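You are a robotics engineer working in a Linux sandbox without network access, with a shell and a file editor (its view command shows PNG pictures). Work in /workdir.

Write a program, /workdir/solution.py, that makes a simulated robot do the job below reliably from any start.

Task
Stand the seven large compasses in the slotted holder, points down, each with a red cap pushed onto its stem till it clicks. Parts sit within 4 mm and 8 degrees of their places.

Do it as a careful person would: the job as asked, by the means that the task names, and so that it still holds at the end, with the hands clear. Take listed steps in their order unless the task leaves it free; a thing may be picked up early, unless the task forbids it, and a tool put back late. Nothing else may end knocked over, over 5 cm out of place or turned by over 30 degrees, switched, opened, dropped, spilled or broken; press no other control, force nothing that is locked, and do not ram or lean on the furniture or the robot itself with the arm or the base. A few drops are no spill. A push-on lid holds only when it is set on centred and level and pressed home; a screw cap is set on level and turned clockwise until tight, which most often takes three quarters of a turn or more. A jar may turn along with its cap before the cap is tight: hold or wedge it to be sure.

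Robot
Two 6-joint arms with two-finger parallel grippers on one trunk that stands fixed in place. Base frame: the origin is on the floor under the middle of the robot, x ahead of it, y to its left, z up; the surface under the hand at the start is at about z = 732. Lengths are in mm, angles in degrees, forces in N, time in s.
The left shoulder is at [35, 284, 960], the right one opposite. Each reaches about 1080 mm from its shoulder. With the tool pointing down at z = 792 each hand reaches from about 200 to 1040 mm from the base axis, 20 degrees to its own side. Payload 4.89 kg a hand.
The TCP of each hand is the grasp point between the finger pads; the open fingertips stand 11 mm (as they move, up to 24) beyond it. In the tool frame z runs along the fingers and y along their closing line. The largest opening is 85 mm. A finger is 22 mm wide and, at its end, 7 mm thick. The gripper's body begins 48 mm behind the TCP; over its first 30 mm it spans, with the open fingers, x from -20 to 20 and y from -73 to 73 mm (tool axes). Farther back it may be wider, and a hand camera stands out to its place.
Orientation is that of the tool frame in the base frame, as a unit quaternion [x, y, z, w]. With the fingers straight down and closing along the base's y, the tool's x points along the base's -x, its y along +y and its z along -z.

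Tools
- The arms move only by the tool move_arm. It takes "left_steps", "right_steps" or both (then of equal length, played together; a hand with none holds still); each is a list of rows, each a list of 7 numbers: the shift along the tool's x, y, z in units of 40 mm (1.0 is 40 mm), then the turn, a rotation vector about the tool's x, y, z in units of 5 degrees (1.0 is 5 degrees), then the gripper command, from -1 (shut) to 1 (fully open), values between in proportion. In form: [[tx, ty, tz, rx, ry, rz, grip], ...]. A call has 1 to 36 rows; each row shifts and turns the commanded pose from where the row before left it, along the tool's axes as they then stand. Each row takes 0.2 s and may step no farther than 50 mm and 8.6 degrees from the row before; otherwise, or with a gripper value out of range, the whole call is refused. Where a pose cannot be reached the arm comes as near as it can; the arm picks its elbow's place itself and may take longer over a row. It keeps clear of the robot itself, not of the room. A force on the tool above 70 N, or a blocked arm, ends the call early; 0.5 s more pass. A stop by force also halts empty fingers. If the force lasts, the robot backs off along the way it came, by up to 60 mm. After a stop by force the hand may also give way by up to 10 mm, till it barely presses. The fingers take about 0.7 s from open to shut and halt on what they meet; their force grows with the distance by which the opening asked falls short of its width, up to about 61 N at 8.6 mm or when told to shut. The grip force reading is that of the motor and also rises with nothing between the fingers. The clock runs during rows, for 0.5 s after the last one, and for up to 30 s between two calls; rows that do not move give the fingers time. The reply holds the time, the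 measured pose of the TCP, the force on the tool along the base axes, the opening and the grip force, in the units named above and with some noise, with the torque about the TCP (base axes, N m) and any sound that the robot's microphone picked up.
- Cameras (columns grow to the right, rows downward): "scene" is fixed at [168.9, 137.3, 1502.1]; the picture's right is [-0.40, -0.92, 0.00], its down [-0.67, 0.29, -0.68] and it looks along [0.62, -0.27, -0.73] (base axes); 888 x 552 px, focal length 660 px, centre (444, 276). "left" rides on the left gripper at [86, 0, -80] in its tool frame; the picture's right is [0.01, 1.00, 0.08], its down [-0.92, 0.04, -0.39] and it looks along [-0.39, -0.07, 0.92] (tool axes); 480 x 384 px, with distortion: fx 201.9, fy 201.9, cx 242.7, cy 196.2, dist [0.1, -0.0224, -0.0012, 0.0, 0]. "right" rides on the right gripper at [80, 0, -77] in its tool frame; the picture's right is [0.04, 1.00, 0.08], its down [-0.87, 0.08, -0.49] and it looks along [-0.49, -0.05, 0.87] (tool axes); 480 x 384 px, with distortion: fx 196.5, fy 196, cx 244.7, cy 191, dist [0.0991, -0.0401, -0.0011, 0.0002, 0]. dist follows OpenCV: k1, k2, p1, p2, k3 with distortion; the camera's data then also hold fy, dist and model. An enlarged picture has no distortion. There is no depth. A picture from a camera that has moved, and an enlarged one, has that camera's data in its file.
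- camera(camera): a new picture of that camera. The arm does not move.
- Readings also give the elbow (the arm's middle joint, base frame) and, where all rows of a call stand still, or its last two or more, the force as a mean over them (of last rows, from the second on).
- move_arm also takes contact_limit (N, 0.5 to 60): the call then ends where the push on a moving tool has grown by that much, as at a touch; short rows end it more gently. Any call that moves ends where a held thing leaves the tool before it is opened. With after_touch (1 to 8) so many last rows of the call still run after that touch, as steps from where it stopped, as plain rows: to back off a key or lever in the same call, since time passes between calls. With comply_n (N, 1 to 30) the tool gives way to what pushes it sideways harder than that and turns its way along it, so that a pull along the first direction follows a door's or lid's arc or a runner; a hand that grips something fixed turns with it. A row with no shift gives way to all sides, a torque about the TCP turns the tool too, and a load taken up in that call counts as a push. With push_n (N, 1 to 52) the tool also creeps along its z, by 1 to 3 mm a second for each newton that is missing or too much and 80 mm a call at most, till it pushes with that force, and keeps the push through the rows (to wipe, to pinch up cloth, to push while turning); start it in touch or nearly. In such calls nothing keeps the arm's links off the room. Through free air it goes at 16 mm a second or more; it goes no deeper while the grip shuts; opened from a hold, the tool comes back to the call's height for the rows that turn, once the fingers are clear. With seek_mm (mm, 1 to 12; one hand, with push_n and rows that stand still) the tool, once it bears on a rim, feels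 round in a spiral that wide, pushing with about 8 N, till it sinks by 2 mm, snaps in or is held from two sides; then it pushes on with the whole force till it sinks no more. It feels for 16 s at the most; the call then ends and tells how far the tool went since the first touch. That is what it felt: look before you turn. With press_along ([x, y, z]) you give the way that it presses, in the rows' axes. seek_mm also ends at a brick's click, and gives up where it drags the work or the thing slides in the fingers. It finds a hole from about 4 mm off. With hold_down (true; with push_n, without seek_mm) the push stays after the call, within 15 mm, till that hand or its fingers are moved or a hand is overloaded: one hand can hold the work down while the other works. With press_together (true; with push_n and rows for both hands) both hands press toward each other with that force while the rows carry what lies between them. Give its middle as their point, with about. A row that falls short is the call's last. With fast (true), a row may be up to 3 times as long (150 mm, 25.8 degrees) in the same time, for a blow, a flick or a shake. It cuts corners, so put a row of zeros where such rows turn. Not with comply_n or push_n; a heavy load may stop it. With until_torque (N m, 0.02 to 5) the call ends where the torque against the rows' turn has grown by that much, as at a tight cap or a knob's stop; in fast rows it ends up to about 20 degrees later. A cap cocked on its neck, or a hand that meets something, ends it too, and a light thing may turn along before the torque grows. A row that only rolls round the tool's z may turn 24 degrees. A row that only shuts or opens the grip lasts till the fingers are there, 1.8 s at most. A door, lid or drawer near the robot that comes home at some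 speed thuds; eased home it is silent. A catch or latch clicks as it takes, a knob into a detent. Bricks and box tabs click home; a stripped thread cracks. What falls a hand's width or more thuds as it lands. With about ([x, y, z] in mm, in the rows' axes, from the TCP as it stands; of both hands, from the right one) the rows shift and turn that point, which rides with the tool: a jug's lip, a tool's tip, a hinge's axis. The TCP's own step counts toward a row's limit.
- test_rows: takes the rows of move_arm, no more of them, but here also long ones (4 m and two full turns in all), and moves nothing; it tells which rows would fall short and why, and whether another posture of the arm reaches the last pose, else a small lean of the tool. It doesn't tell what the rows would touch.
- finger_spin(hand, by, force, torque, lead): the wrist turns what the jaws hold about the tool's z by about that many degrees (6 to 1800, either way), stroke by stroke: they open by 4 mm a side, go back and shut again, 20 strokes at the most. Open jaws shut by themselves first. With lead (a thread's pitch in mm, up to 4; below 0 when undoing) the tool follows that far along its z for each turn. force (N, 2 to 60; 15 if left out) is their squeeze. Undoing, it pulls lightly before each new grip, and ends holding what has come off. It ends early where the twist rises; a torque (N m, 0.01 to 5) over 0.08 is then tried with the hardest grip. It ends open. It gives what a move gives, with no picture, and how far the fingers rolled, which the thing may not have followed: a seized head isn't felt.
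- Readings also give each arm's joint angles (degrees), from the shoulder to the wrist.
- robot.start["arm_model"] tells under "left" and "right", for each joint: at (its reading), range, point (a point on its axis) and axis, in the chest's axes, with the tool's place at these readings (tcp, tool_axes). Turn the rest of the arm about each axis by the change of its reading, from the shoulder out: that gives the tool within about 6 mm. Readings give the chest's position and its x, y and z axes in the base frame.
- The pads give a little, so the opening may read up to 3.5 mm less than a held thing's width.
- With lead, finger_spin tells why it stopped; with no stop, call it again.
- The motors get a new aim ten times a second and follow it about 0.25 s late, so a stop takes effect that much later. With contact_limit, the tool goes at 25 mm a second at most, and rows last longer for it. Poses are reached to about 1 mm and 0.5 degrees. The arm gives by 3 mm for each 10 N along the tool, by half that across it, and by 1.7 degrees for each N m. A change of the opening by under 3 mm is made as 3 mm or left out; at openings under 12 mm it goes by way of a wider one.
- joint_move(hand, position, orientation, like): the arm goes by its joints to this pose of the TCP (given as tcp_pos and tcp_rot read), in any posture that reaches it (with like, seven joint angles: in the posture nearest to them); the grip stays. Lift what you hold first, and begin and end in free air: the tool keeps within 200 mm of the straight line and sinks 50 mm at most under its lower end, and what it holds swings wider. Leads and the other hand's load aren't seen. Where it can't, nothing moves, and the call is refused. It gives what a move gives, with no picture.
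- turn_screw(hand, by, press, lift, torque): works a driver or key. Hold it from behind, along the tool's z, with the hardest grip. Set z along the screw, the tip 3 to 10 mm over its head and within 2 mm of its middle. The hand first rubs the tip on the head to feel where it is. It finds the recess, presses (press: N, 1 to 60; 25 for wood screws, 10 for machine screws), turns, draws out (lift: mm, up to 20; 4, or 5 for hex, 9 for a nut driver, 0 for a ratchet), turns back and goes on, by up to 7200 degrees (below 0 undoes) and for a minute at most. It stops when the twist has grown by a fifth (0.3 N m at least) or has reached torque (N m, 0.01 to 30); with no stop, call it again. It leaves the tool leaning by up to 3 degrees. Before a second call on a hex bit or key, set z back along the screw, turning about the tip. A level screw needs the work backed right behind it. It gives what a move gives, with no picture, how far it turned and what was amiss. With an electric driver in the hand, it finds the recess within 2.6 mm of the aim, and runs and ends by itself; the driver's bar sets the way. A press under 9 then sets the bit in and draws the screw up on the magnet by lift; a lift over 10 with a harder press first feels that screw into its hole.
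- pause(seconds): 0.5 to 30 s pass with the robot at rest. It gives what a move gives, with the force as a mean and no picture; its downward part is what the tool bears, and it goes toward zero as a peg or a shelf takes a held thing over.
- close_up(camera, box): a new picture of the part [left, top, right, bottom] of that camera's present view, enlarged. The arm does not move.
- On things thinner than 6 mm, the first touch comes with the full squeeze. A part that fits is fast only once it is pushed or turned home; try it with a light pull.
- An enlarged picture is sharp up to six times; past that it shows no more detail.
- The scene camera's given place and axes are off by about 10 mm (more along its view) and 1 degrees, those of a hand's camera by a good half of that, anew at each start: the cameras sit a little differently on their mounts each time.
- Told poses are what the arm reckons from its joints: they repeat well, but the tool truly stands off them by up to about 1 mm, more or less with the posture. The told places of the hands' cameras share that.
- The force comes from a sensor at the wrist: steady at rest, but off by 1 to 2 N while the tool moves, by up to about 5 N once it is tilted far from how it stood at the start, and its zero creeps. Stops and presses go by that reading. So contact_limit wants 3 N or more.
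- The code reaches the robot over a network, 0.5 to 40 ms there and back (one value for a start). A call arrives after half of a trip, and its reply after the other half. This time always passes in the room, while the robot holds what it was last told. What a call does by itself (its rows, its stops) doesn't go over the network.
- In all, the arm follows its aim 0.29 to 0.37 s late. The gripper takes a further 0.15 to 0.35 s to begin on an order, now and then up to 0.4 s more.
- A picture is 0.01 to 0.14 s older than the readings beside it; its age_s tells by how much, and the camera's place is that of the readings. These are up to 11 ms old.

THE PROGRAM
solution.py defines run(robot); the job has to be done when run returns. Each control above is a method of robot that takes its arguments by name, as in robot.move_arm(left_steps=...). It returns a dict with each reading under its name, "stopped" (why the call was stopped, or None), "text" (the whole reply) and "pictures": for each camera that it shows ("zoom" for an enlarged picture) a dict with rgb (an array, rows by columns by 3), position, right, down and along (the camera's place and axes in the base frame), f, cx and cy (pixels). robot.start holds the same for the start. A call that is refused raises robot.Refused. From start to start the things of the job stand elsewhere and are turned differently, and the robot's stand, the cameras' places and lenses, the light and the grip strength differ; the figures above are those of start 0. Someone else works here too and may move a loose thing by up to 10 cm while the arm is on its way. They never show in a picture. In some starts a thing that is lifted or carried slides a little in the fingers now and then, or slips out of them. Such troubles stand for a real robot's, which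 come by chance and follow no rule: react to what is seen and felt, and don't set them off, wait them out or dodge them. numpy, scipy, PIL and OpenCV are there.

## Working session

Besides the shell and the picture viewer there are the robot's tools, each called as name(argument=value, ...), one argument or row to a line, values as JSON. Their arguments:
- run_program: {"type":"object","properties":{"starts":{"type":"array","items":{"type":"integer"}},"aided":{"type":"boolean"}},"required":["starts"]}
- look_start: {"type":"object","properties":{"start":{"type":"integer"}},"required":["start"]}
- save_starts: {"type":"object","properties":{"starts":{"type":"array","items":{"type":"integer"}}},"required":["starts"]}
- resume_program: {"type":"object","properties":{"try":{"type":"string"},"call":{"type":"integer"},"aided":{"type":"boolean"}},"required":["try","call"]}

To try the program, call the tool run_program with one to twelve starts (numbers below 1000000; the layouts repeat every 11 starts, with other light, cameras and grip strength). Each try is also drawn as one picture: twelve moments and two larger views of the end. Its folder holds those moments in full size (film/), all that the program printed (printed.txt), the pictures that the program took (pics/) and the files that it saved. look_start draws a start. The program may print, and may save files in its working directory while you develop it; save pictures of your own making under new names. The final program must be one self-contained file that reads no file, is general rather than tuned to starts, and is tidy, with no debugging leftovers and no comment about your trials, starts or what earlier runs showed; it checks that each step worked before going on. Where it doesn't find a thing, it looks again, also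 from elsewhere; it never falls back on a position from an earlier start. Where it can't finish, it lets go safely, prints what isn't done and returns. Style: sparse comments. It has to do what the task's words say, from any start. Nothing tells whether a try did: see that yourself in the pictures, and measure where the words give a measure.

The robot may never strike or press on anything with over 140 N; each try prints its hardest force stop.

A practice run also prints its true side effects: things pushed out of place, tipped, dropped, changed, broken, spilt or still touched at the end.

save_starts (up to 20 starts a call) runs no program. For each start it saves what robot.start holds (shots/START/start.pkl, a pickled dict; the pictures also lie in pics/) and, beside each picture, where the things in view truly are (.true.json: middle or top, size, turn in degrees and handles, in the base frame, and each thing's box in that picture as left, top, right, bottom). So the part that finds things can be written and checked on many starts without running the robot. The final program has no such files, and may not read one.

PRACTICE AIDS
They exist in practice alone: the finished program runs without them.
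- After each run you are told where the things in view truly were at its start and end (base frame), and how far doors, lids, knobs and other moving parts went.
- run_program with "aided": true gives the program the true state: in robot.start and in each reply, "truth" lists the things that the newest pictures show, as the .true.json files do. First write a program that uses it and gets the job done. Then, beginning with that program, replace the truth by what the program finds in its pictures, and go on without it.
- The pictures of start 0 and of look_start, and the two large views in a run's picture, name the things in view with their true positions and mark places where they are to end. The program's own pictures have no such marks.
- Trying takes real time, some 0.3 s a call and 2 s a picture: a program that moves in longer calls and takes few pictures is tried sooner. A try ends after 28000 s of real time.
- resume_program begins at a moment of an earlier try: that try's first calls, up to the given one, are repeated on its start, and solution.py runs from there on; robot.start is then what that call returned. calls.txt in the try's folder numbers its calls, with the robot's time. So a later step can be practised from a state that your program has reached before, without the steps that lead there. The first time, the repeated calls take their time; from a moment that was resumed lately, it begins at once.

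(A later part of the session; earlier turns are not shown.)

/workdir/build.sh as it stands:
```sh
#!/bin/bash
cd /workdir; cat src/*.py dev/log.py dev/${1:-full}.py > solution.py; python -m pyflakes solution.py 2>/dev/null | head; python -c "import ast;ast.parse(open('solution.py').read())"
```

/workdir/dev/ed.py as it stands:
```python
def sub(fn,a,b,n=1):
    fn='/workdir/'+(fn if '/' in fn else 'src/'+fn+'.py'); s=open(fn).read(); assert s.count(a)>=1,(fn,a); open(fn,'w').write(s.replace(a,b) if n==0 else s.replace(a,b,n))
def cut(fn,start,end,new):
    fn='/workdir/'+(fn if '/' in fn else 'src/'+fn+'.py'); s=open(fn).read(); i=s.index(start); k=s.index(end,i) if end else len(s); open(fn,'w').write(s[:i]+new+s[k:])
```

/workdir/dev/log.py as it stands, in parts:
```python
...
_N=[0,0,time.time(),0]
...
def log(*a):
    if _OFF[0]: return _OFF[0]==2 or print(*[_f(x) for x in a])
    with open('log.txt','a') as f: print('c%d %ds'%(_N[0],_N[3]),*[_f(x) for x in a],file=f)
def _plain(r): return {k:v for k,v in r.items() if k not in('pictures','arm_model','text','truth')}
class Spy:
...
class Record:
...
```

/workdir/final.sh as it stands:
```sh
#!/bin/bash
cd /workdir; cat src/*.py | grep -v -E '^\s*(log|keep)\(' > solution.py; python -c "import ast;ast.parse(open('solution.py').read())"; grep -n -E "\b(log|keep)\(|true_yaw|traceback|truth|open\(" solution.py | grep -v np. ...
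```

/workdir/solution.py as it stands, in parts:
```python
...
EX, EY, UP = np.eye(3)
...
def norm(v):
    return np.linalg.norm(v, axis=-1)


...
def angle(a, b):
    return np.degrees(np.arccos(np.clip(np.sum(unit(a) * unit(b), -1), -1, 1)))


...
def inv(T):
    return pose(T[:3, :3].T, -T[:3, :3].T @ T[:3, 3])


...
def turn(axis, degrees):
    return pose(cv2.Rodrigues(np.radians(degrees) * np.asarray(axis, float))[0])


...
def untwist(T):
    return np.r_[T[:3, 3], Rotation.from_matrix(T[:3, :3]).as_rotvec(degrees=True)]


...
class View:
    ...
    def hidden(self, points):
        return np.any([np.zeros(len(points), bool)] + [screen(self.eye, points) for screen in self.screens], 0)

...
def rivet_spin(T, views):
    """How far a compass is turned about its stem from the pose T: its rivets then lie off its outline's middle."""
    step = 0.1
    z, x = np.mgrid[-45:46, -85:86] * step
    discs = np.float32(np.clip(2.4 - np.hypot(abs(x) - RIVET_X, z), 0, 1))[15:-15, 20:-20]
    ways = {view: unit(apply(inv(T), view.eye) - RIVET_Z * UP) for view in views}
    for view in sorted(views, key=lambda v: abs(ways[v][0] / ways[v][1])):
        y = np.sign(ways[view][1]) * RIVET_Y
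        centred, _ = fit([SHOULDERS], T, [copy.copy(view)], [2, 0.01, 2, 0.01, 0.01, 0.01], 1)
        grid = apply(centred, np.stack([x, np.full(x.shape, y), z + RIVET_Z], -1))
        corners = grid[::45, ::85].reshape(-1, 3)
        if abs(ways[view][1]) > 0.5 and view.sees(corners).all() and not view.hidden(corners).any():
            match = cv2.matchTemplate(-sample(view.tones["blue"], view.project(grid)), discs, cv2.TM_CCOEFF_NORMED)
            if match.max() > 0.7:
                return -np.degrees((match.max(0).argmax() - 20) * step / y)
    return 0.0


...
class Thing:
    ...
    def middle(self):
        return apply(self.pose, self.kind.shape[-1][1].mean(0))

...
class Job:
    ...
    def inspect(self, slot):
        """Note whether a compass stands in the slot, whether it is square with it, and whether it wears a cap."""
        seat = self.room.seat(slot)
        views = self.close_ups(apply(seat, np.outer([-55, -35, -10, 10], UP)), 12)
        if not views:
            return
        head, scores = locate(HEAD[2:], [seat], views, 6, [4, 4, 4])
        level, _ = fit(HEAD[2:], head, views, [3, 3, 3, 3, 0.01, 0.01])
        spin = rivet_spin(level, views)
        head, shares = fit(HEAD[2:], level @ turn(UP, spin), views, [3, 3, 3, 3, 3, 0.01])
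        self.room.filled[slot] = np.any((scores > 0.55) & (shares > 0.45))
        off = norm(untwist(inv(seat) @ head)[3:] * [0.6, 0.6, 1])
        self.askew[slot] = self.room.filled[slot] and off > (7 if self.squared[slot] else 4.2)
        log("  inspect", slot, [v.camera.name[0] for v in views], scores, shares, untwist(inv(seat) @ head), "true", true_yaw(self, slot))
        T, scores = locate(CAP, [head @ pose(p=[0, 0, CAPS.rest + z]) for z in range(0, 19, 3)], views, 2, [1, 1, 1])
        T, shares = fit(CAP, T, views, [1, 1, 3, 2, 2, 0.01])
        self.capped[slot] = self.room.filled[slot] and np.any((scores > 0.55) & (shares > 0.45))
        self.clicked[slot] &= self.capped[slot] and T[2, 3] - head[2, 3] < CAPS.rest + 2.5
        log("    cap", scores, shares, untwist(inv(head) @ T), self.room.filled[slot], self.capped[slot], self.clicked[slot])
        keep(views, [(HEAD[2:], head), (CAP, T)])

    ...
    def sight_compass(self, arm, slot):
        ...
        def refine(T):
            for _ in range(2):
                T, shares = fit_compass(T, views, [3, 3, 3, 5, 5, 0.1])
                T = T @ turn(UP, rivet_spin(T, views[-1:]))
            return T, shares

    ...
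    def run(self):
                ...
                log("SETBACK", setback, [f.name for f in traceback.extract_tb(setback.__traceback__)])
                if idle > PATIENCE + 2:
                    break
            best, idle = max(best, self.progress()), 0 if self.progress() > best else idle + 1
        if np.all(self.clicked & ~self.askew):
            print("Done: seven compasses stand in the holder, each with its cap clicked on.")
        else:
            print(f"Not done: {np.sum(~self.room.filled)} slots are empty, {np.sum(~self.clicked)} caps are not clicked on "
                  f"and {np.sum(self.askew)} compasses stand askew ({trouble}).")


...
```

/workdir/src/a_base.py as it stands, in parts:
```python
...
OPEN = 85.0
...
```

resume_program(
  try="034_start60004",
  call=652,
  aided=true,
)

```text
start 60004: the program ran to its end; ended at 1325 s after 50 calls; force stops 0; side effects: none; picture: runs/039_start60004/film.png
truly, at the start (base frame, mm): large compass middle [980.0, -40.0, 753.0], turned -171.0 degrees; large compass middle [942.0, -56.0, 752.0], turned 0.0 degrees; large compass middle [903.0, -66.0, 752.0], turned 173.0 degrees; large compass middle [858.0, -58.0, 752.0], turned -179.0 degrees; large compass middle [809.0, -66.0, 752.0], turned 6.0 degrees; large compass middle [773.0, -51.0, 753.0], turned -176.0 degrees; large compass middle [715.0, -73.0, 752.0], turned 172.0 degrees; red cap middle [627.0, -186.0, 736.0], turned 17.0 degrees; red cap middle [710.0, -198.0, 736.0], turned 178.0 degrees; red cap middle [444.0, -35.0, 736.0], turned 152.0 degrees; red cap middle [541.0, -54.0, 742.0], turned -98.0 degrees; red cap middle [435.0, -168.0, 736.0], turned 67.0 degrees; red cap middle [659.0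, 29.0, 736.0], turned -104.0 degrees; red cap middle [467.0, -281.0, 736.0], turned 64.0 degrees; leaflet middle [840.0, -440.0, 858.0], turned 172.0 degrees; peg board middle [586.0, -59.0, 737.0], turned -177.0 degrees
truly, at the end (base frame, mm): large compass middle [574.0, -264.0, 822.0], turned -171.0 degrees; large compass middle [753.0, -262.0, 822.0], turned 8.0 degrees; large compass middle [708.0, -263.0, 822.0], turned 174.0 degrees; large compass middle [798.0, -262.0, 822.0], turned 172.0 degrees; large compass middle [663.0, -263.0, 822.0], turned 7.0 degrees; large compass middle [619.0, -263.0, 822.0], turned 173.0 degrees; large compass middle [842.0, -262.0, 822.0], turned -176.0 degrees; red cap middle [708.0, -263.0, 893.0], turned 62.0 degrees; red cap middle [842.0, -262.0, 893.0], turned 94.0 degrees; red cap middle [663.0, -263.0, 893.0], turned 87.0 degrees; red cap middle [753.0, -262.0, 893.0], turned 66.0 degrees; red cap middle [574.0, -264.0, 893.0], turned 77.0 degrees; red cap middle [619.0, -263.0, 893.0], turned 59.0 degrees; red cap middle [798.0, -262.0, 893.0], turned 96.0 degrees; peg board middle [586.0, -61.0, 737.0], turned -177.0 degrees; pencil leg middle [614.0, -263.0, 795.0], turned to 0.0 degrees (shut 0.0, open 60.0)
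truly, parts that move: pencil leg turns from 0 (shut) to 60 (open) degrees: -0 at the start, -0 to -0 on the way, 0 at the end; pencil leg turns from 0 (shut) to 60 (open) degrees: 0 at the start, 0 to 0 on the way, 0 at the end; pencil leg turns from 0 (shut) to 60 (open) degrees: -0 at the start, -0 to -0 on the way, -0 at the end; pencil leg turns from 0 (shut) to 60 (open) degrees: -0 at the start, -0 to -0 on the way, -0 at the end; pencil leg turns from 0 (shut) to 60 (open) degrees: -0 at the start, -0 to -0 on the way, -0 at the end; pencil leg turns from 0 (shut) to 60 (open) degrees: 0 at the start, 0 to 0 on the way, 0 at the end; pencil leg turns from 0 (shut) to 60 (open) degrees: 0 at the start, 0 to 0 on the way, 0 at the end; pencil leg turns from 0 (shut) to 60 (open) degrees: 0 at the start, 0 to 0 on the way, 0 at the end
```

```bash
cd /workdir; for d in $(ls -dt runs/* | head -2); do echo $d; grep -v '    cap' $d/log.txt | sed -E 's/(inspect [0-9]) \[[^]]*\] \[[^]]*\] \[[^]]*\]/\1/' | cut -d' ' -f3- | cut -c1-90 | head -40; done
```

```text
runs/039_start60004
square 0 left 28 [0.00 -0.00 -1.00] 11.60 [0.50 1.60 -0.10]
square 1 right 28 [0.00 -0.00 -1.00] 11.60 [1.00 3.30 1.30]
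square 2 right 28 [0.00 -0.00 -1.00] 11.60 [0.30 1.20 0.70]
square 3 right 28 [0.00 -0.00 -1.00] 11.60 [0.20 0.30 0.30]
square 4 right 28 [0.00 -0.00 -1.00] 11.60 [1.80 3.50 0.10]
square 5 right 28 [0.00 -0.00 -1.00] 11.60 [0.60 0.60 0.30]
square 6 right 28 [0.00 -0.00 -1.00] 11.60 [0.60 0.30 0.40]
Traceback (most recent call last):
File "solution.py", line 2287, in run
  job.overview=[1]; job.run()
                    ~~~~~~~^^
File "solution.py", line 2148, in run
  self.inspect_holder()
  ~~~~~~~~~~~~~~~~~~~^^
File "solution.py", line 1669, in inspect_holder
  self.inspect(slot)
  ~~~~~~~~~~~~^^^^^^
File "solution.py", line 2226, in w
  arms=[(x.opening,x.exit,x.held and (x.held.kind.name,x.held.pose,x.held.source)) for x i
                                                                                          
object has no attribute 'n'

real 766
runs/038_start4012
square 0 right 40 [0.14 0.02 -0.99] 13.30 [-3.90 -0.60 1.00]
square 1 right 34 [0.12 0.26 -0.96] 12.10 [-3.20 0.10 1.20]
square 2 right 52 [0.27 0.02 -0.96] 17.20 [1.00 2.20 0.60]
square 3 right 52 [0.30 0.24 -0.92] 18.30 [3.00 1.90 1.70]
square 4 left 52 [0.30 -0.24 -0.92] 17.90 [4.40 -2.70 -1.00]
square 5 left 52 [0.24 -0.19 -0.95] 18.30 [3.00 -3.00 0.70]
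square 6 left 40 [0.14 -0.40 -0.90] 12.90 [-5.10 0.60 -0.90]
Traceback (most recent call last):
File "solution.py", line 2287, in run
  job.overview=[1]; job.run()
                    ~~~~~~~^^
File "solution.py", line 2148, in run
  self.inspect_holder()
  ~~~~~~~~~~~~~~~~~~~^^
File "solution.py", line 1669, in inspect_holder
  self.inspect(slot)
  ~~~~~~~~~~~~^^^^^^
File "solution.py", line 2226, in w
  arms=[(x.opening,x.exit,x.held and (x.held.kind.name,x.held.pose,x.held.source)) for x i
                                                                                          
object has no attribute 'n'

real 570
```

```bash
cd /workdir; tail -n3 runs/038_start4012/calls.txt runs/039_start60004/calls.txt; cat > dev/exp12.py <<'E'
def run(robot):
    name='034_start4012' if robot.start['time_s']<1200 else '034_start60004'
    rec=Record(name); now=_plain(robot.start)
    job,_=rec.job(rec.snaps[-1],Spy(robot),full=True); job.arms[0].readings.update(now); job.room.litter=18
    for a in job.arms: a.exit=[]; a.opening=OPEN
    if name=='034_start4012':
        rate=job.planner.rate; job.planner.rate=lambda arm,poses,opening: rate(arm,poses,opening) if opening>50 else None
    try: job.run()
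    except Exception: log(traceback.format_exc())
    log('real',time.time()-_N[2])
E
./build.sh exp12
```

```text
==> runs/038_start4012/calls.txt <==
571 1035.7 s move_arm
572 1037.3 s move_arm
573 1041.3 s move_arm

==> runs/039_start60004/calls.txt <==
700 1320.2 s move_arm
701 1321.8 s move_arm
702 1325.3 s move_arm
```

resume_program(
  try="038_start4012",
  call=573,
  aided=true,
)

```text
start 4012: the program ran to its end; ended at 1147 s after 76 calls; force stops 0; side effects: none; picture: runs/040_start4012/film.png
truly, at the start (base frame, mm): large compass middle [773.0, 225.0, 742.0], turned -96.0 degrees; large compass middle [743.0, 173.0, 742.0], turned 89.0 degrees; large compass middle [724.0, 141.0, 742.0], turned -97.0 degrees; large compass middle [737.0, 102.0, 742.0], turned -102.0 degrees; large compass middle [748.0, 47.0, 742.0], turned 87.0 degrees; large compass middle [726.0, -4.0, 742.0], turned -106.0 degrees; large compass middle [734.0, -52.0, 742.0], turned -99.0 degrees; red cap middle [903.0, -244.0, 726.0], turned -117.0 degrees; red cap middle [813.0, -245.0, 731.0], turned -143.0 degrees; red cap middle [869.0, -127.0, 726.0], turned -73.0 degrees; red cap middle [654.0, -293.0, 726.0], turned -102.0 degrees; red cap middle [701.0, -346.0, 726.0], turned 45.0 degrees; red cap middle [718.0, -87.0, 726.0], turned 172.0 degrees; red cap middle [795.0, -132.0, 731.0], turned 172.0 degrees; pencil leg middle [696.0, 140.0, 742.0], turned to -0.0 degrees (shut 0.0, open 60.0); pencil leg middle [717.0, 178.0, 742.0], turned to 0.0 degrees (shut 0.0, open 60.0)
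truly, at the end (base frame, mm): large compass middle [951.0, -79.0, 812.0], turned -91.0 degrees; large compass middle [950.0, -124.0, 812.0], turned 88.0 degrees; large compass middle [956.0, 55.0, 812.0], turned -93.0 degrees; large compass middle [953.0, -34.0, 812.0], turned -93.0 degrees; large compass middle [954.0, 10.0, 812.0], turned 89.0 degrees; large compass middle [948.0, -169.0, 812.0], turned -92.0 degrees; large compass middle [958.0, 101.0, 812.0], turned -90.0 degrees; red cap middle [953.0, -34.0, 882.0], turned -160.0 degrees; red cap middle [950.0, -124.0, 883.0], turned -111.0 degrees; red cap middle [958.0, 101.0, 882.0], turned -178.0 degrees; red cap middle [954.0, 10.0, 882.0], turned -136.0 degrees; red cap middle [951.0, -79.0, 882.0], turned -157.0 degrees; red cap middle [956.0, 55.0, 882.0], turned -161.0 degrees; red cap middle [948.0, -169.0, 882.0], turned -123.0 degrees
truly, parts that move: pencil leg turns from 0 (shut) to 60 (open) degrees: -0 at the start, -0 to -0 on the way, -0 at the end; pencil leg turns from 0 (shut) to 60 (open) degrees: 0 at the start, 0 to 0 on the way, 0 at the end; pencil leg turns from 0 (shut) to 60 (open) degrees: 0 at the start, 0 to 0 on the way, 0 at the end; pencil leg turns from 0 (shut) to 60 (open) degrees: -0 at the start, -0 to -0 on the way, -0 at the end; pencil leg turns from 0 (shut) to 60 (open) degrees: -0 at the start, -0 to -0 on the way, 0 at the end; pencil leg turns from 0 (shut) to 60 (open) degrees: -0 at the start, -0 to -0 on the way, -0 at the end; pencil leg turns from 0 (shut) to 60 (open) degrees: 0.1 at the start, 0.1 to 0.1 on the way, 0.1 at the end; pencil leg turns from 0 (shut) to 60 (open) degrees: -0 at the start, -0 to -0 on the way, -0 at the end
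Done: seven compasses stand in the holder, each with its cap clicked on.
```

resume_program(
  try="039_start60004",
  call=702,
  aided=true,
)

```text
start 60004: the program ran to its end; ended at 1530 s after 124 calls; force stops 0; side effects: none; picture: runs/041_start60004/film.png
truly, at the start (base frame, mm): large compass middle [980.0, -40.0, 753.0], turned -171.0 degrees; large compass middle [942.0, -56.0, 752.0], turned 0.0 degrees; large compass middle [903.0, -66.0, 752.0], turned 173.0 degrees; large compass middle [858.0, -58.0, 752.0], turned -179.0 degrees; large compass middle [809.0, -66.0, 752.0], turned 6.0 degrees; large compass middle [773.0, -51.0, 753.0], turned -176.0 degrees; large compass middle [715.0, -73.0, 752.0], turned 172.0 degrees; red cap middle [627.0, -186.0, 736.0], turned 17.0 degrees; red cap middle [710.0, -198.0, 736.0], turned 178.0 degrees; red cap middle [444.0, -35.0, 736.0], turned 152.0 degrees; red cap middle [541.0, -54.0, 742.0], turned -98.0 degrees; red cap middle [435.0, -168.0, 736.0], turned 67.0 degrees; red cap middle [659.0, 29.0, 736.0], turned -104.0 degrees; red cap middle [467.0, -281.0, 736.0], turned 64.0 degrees; leaflet middle [840.0, -440.0, 858.0], turned 172.0 degrees; peg board middle [586.0, -59.0, 737.0], turned -177.0 degrees
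truly, at the end (base frame, mm): large compass middle [574.0, -264.0, 822.0], turned -180.0 degrees; large compass middle [753.0, -263.0, 822.0], turned 0.0 degrees; large compass middle [708.0, -264.0, 822.0], turned -179.0 degrees; large compass middle [798.0, -262.0, 822.0], turned -179.0 degrees; large compass middle [662.0, -264.0, 822.0], turned 0.0 degrees; large compass middle [619.0, -263.0, 822.0], turned 173.0 degrees; large compass middle [842.0, -262.0, 822.0], turned -176.0 degrees; red cap middle [708.0, -264.0, 893.0], turned 69.0 degrees; red cap middle [842.0, -262.0, 893.0], turned 94.0 degrees; red cap middle [662.0, -264.0, 893.0], turned 80.0 degrees; red cap middle [753.0, -263.0, 893.0], turned 58.0 degrees; red cap middle [574.0, -264.0, 893.0], turned 68.0 degrees; red cap middle [619.0, -263.0, 893.0], turned 59.0 degrees; red cap middle [798.0, -262.0, 893.0], turned 105.0 degrees; pencil leg middle [667.0, -264.0, 795.0], turned to -0.0 degrees (shut 0.0, open 60.0); pencil leg middle [703.0, -264.0, 795.0], turned to 0.0 degrees (shut 0.0, open 60.0)
truly, parts that move: pencil leg turns from 0 (shut) to 60 (open) degrees: -0 at the start, -0 to -0 on the way, -0 at the end; pencil leg turns from 0 (shut) to 60 (open) degrees: 0 at the start, 0 to 0 on the way, 0 at the end; pencil leg turns from 0 (shut) to 60 (open) degrees: -0 at the start, -0 to -0 on the way, 0 at the end; pencil leg turns from 0 (shut) to 60 (open) degrees: 0 at the start, 0 to 0 on the way, 0 at the end; pencil leg turns from 0 (shut) to 60 (open) degrees: 0 at the start, 0 to 0 on the way, 0 at the end; pencil leg turns from 0 (shut) to 60 (open) degrees: 0 at the start, 0 to 0 on the way, 0 at the end; pencil leg turns from 0 (shut) to 60 (open) degrees: 0 at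 the start, 0 to 0 on the way, 0 at the end; pencil leg turns from 0 (shut) to 60 (open) degrees: 0 at the start, 0 to 0 on the way, 0 at the end
Done: seven compasses stand in the holder, each with its cap clicked on.
```

```bash
cd /workdir; for d in $(ls -dt runs/* | head -2); do echo $d; grep -v '    cap' $d/log.txt | sed -E 's/(inspect [0-9]) \[[^]]*\] \[[^]]*\] \[[^]]*\] \[[^ ]* [^ ]* [^ ]*/\1/' | cut -d' ' -f3- | cut -c1-90 | head -40; done
```

```text
runs/041_start60004
  inspect 0 -1.06 0.32 11.46] true 8.57
  inspect 1 -0.60 -0.48 -3.82] true -7.43
  inspect 2 -1.79 0.38 4.77] true 6.57
  inspect 3 -1.57 -0.65 -3.81] true -6.43
  inspect 4 -1.66 0.69 5.72] true 7.57
  inspect 5 -0.98 -0.69 -4.78] true -8.43
  inspect 6 -1.89 0.19 2.86] true 3.57
square 0 left 28 [0.00 -0.00 -1.00] 11.60 [0.50 1.40 -0.40]
square 2 right 28 [0.00 -0.00 -1.00] 11.60 [0.40 0.30 0.40]
square 4 right 28 [0.00 -0.00 -1.00] 11.60 [0.80 0.10 3.00]
square 5 right 28 [0.00 -0.00 -1.00] 11.60 [0.90 0.20 0.20]
  inspect 0 -1.48 0.19 -0.00] true -0.43
  inspect 1 -0.48 -0.55 -3.82] true -7.43
  inspect 2 -1.91 -0.13 -0.95] true -0.43
  inspect 3 -1.62 -0.54 -4.77] true -6.43
  inspect 4 -1.71 -0.11 0.00] true -0.43
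  inspect 5 -1.75 -0.03 0.00] true 0.57
  inspect 6 -1.87 0.19 2.86] true 3.57
square 3 right 28 [0.00 -0.00 -1.00] 11.60 [0.90 0.00 0.10]
  inspect 0 -1.44 0.15 -0.00] true -0.43
  inspect 1 -0.55 -0.51 -3.82] true -7.43
  inspect 2 -1.82 -0.13 -0.95] true -0.43
  inspect 3 -2.21 -0.06 0.00] true 0.57
  inspect 4 -1.74 -0.04 0.00] true -0.43
  inspect 5 -1.71 -0.08 0.00] true 0.57
  inspect 6 -1.93 0.19 2.86] true 3.57
real 199
runs/040_start4012
  inspect 0 -0.95 0.65 4.78] true 7.81
  inspect 1 -2.24 -0.49 -6.68] true -8.19
  inspect 2 -2.09 0.03 0.95] true 0.81
  inspect 3 -2.22 -0.17 0.00] true -1.19
  inspect 4 -1.33 0.01 -0.00] true 0.81
  inspect 5 -0.24 0.02 -0.00] true -1.19
  inspect 6 -1.58 -0.03 0.96] true 1.81
square 0 right 52 [0.28 -0.01 -0.96] 17.20 [-5.20 -0.90 0.30]
square 1 right 52 [0.28 -0.01 -0.96] 16.00 [-1.70 0.40 1.30]
  inspect 0 -0.98 -0.08 0.00] true -0.19
  inspect 1 -2.14 -0.09 0.00] true -0.19
  inspect 2 -2.08 0.10 0.95] true 0.81
  inspect 3 -2.18 -0.16 -0.95] true -1.19
  inspect 4 -1.30 0.04 -0.96] true 0.81
  inspect 5 0.27 0.06 -0.00] true -1.19
  inspect 6 -1.53 -0.01 0.96] true 1.81
real 133
```

```bash
cd /workdir; python - <<'E'
exec(open('/workdir/dev/ed.py').read())
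sub('c1_fit','''    """How far a compass is turned about its stem from the pose T: its rivets then lie off its outline's middle."""
''','''    """How far a compass is turned about its stem from T, by its rivets' offset from the outline; None if hidden."""
''')
sub('c1_fit','''step / y)
    return 0.0
''','''step / y)
    return None
''')
sub('f_job','T = T @ turn(UP, rivet_spin(T, views[-1:]))','T = T @ turn(UP, rivet_spin(T, views[-1:]) or 0)')
sub('f_job','level @ turn(UP, spin), views','level @ turn(UP, spin or 0), views')
sub('f_job','''        off = norm(untwist(inv(seat) @ head)[3:] * [0.6, 0.6, 1])
        self.askew[slot] = self.room.filled[slot] and off > (7 if self.squared[slot] else 4.2)
''','''        turned = abs(spin or 0) > 4.5 if self.squared[slot] else spin is None or abs(spin) > 1.5
        self.askew[slot] = self.room.filled[slot] and (turned or angle(head[:3, 2], UP) > 6.5)
''')
sub('f_job','compasses stand askew ({trouble})','compasses are not squared up ({trouble})')
E
./final.sh; grep -n -A22 'def inspect(self' solution.py; cp solution.py dev/final_v2.py
```

```text
  2145  13627 105799 solution.py
1639:    def inspect(self, slot):
1640-        """Note whether a compass stands in the slot, whether it is square with it, and whether it wears a cap."""
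1641-        seat = self.room.seat(slot)
1642-        views = self.close_ups(apply(seat, np.outer([-55, -35, -10, 10], UP)), 12)
1643-        if not views:
1644-            return
1645-        head, scores = locate(HEAD[2:], [seat], views, 6, [4, 4, 4])
1646-        level, _ = fit(HEAD[2:], head, views, [3, 3, 3, 3, 0.01, 0.01])
1647-        spin = rivet_spin(level, views)
1648-        head, shares = fit(HEAD[2:], level @ turn(UP, spin or 0), views, [3, 3, 3, 3, 3, 0.01])
1649-        self.room.filled[slot] = np.any((scores > 0.55) & (shares > 0.45))
1650-        turned = abs(spin or 0) > 4.5 if self.squared[slot] else spin is None or abs(spin) > 1.5
1651-        self.askew[slot] = self.room.filled[slot] and (turned or angle(head[:3, 2], UP) > 6.5)
1652-        T, scores = locate(CAP, [head @ pose(p=[0, 0, CAPS.rest + z]) for z in range(0, 19, 3)], views, 2, [1, 1, 1])
1653-        T, shares = fit(CAP, T, views, [1, 1, 3, 2, 2, 0.01])
1654-        self.capped[slot] = self.room.filled[slot] and np.any((scores > 0.55) & (shares > 0.45))
1655-        self.clicked[slot] &= self.capped[slot] and T[2, 3] - head[2, 3] < CAPS.rest + 2.5
1656-
1657-    def inspect_holder(self):
1658-        for slot in range(COUNT):
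1659-            self.face(self.room.seat(slot)[:3, 3], 25, 280)
1660-            self.inspect(slot)
1661-
```

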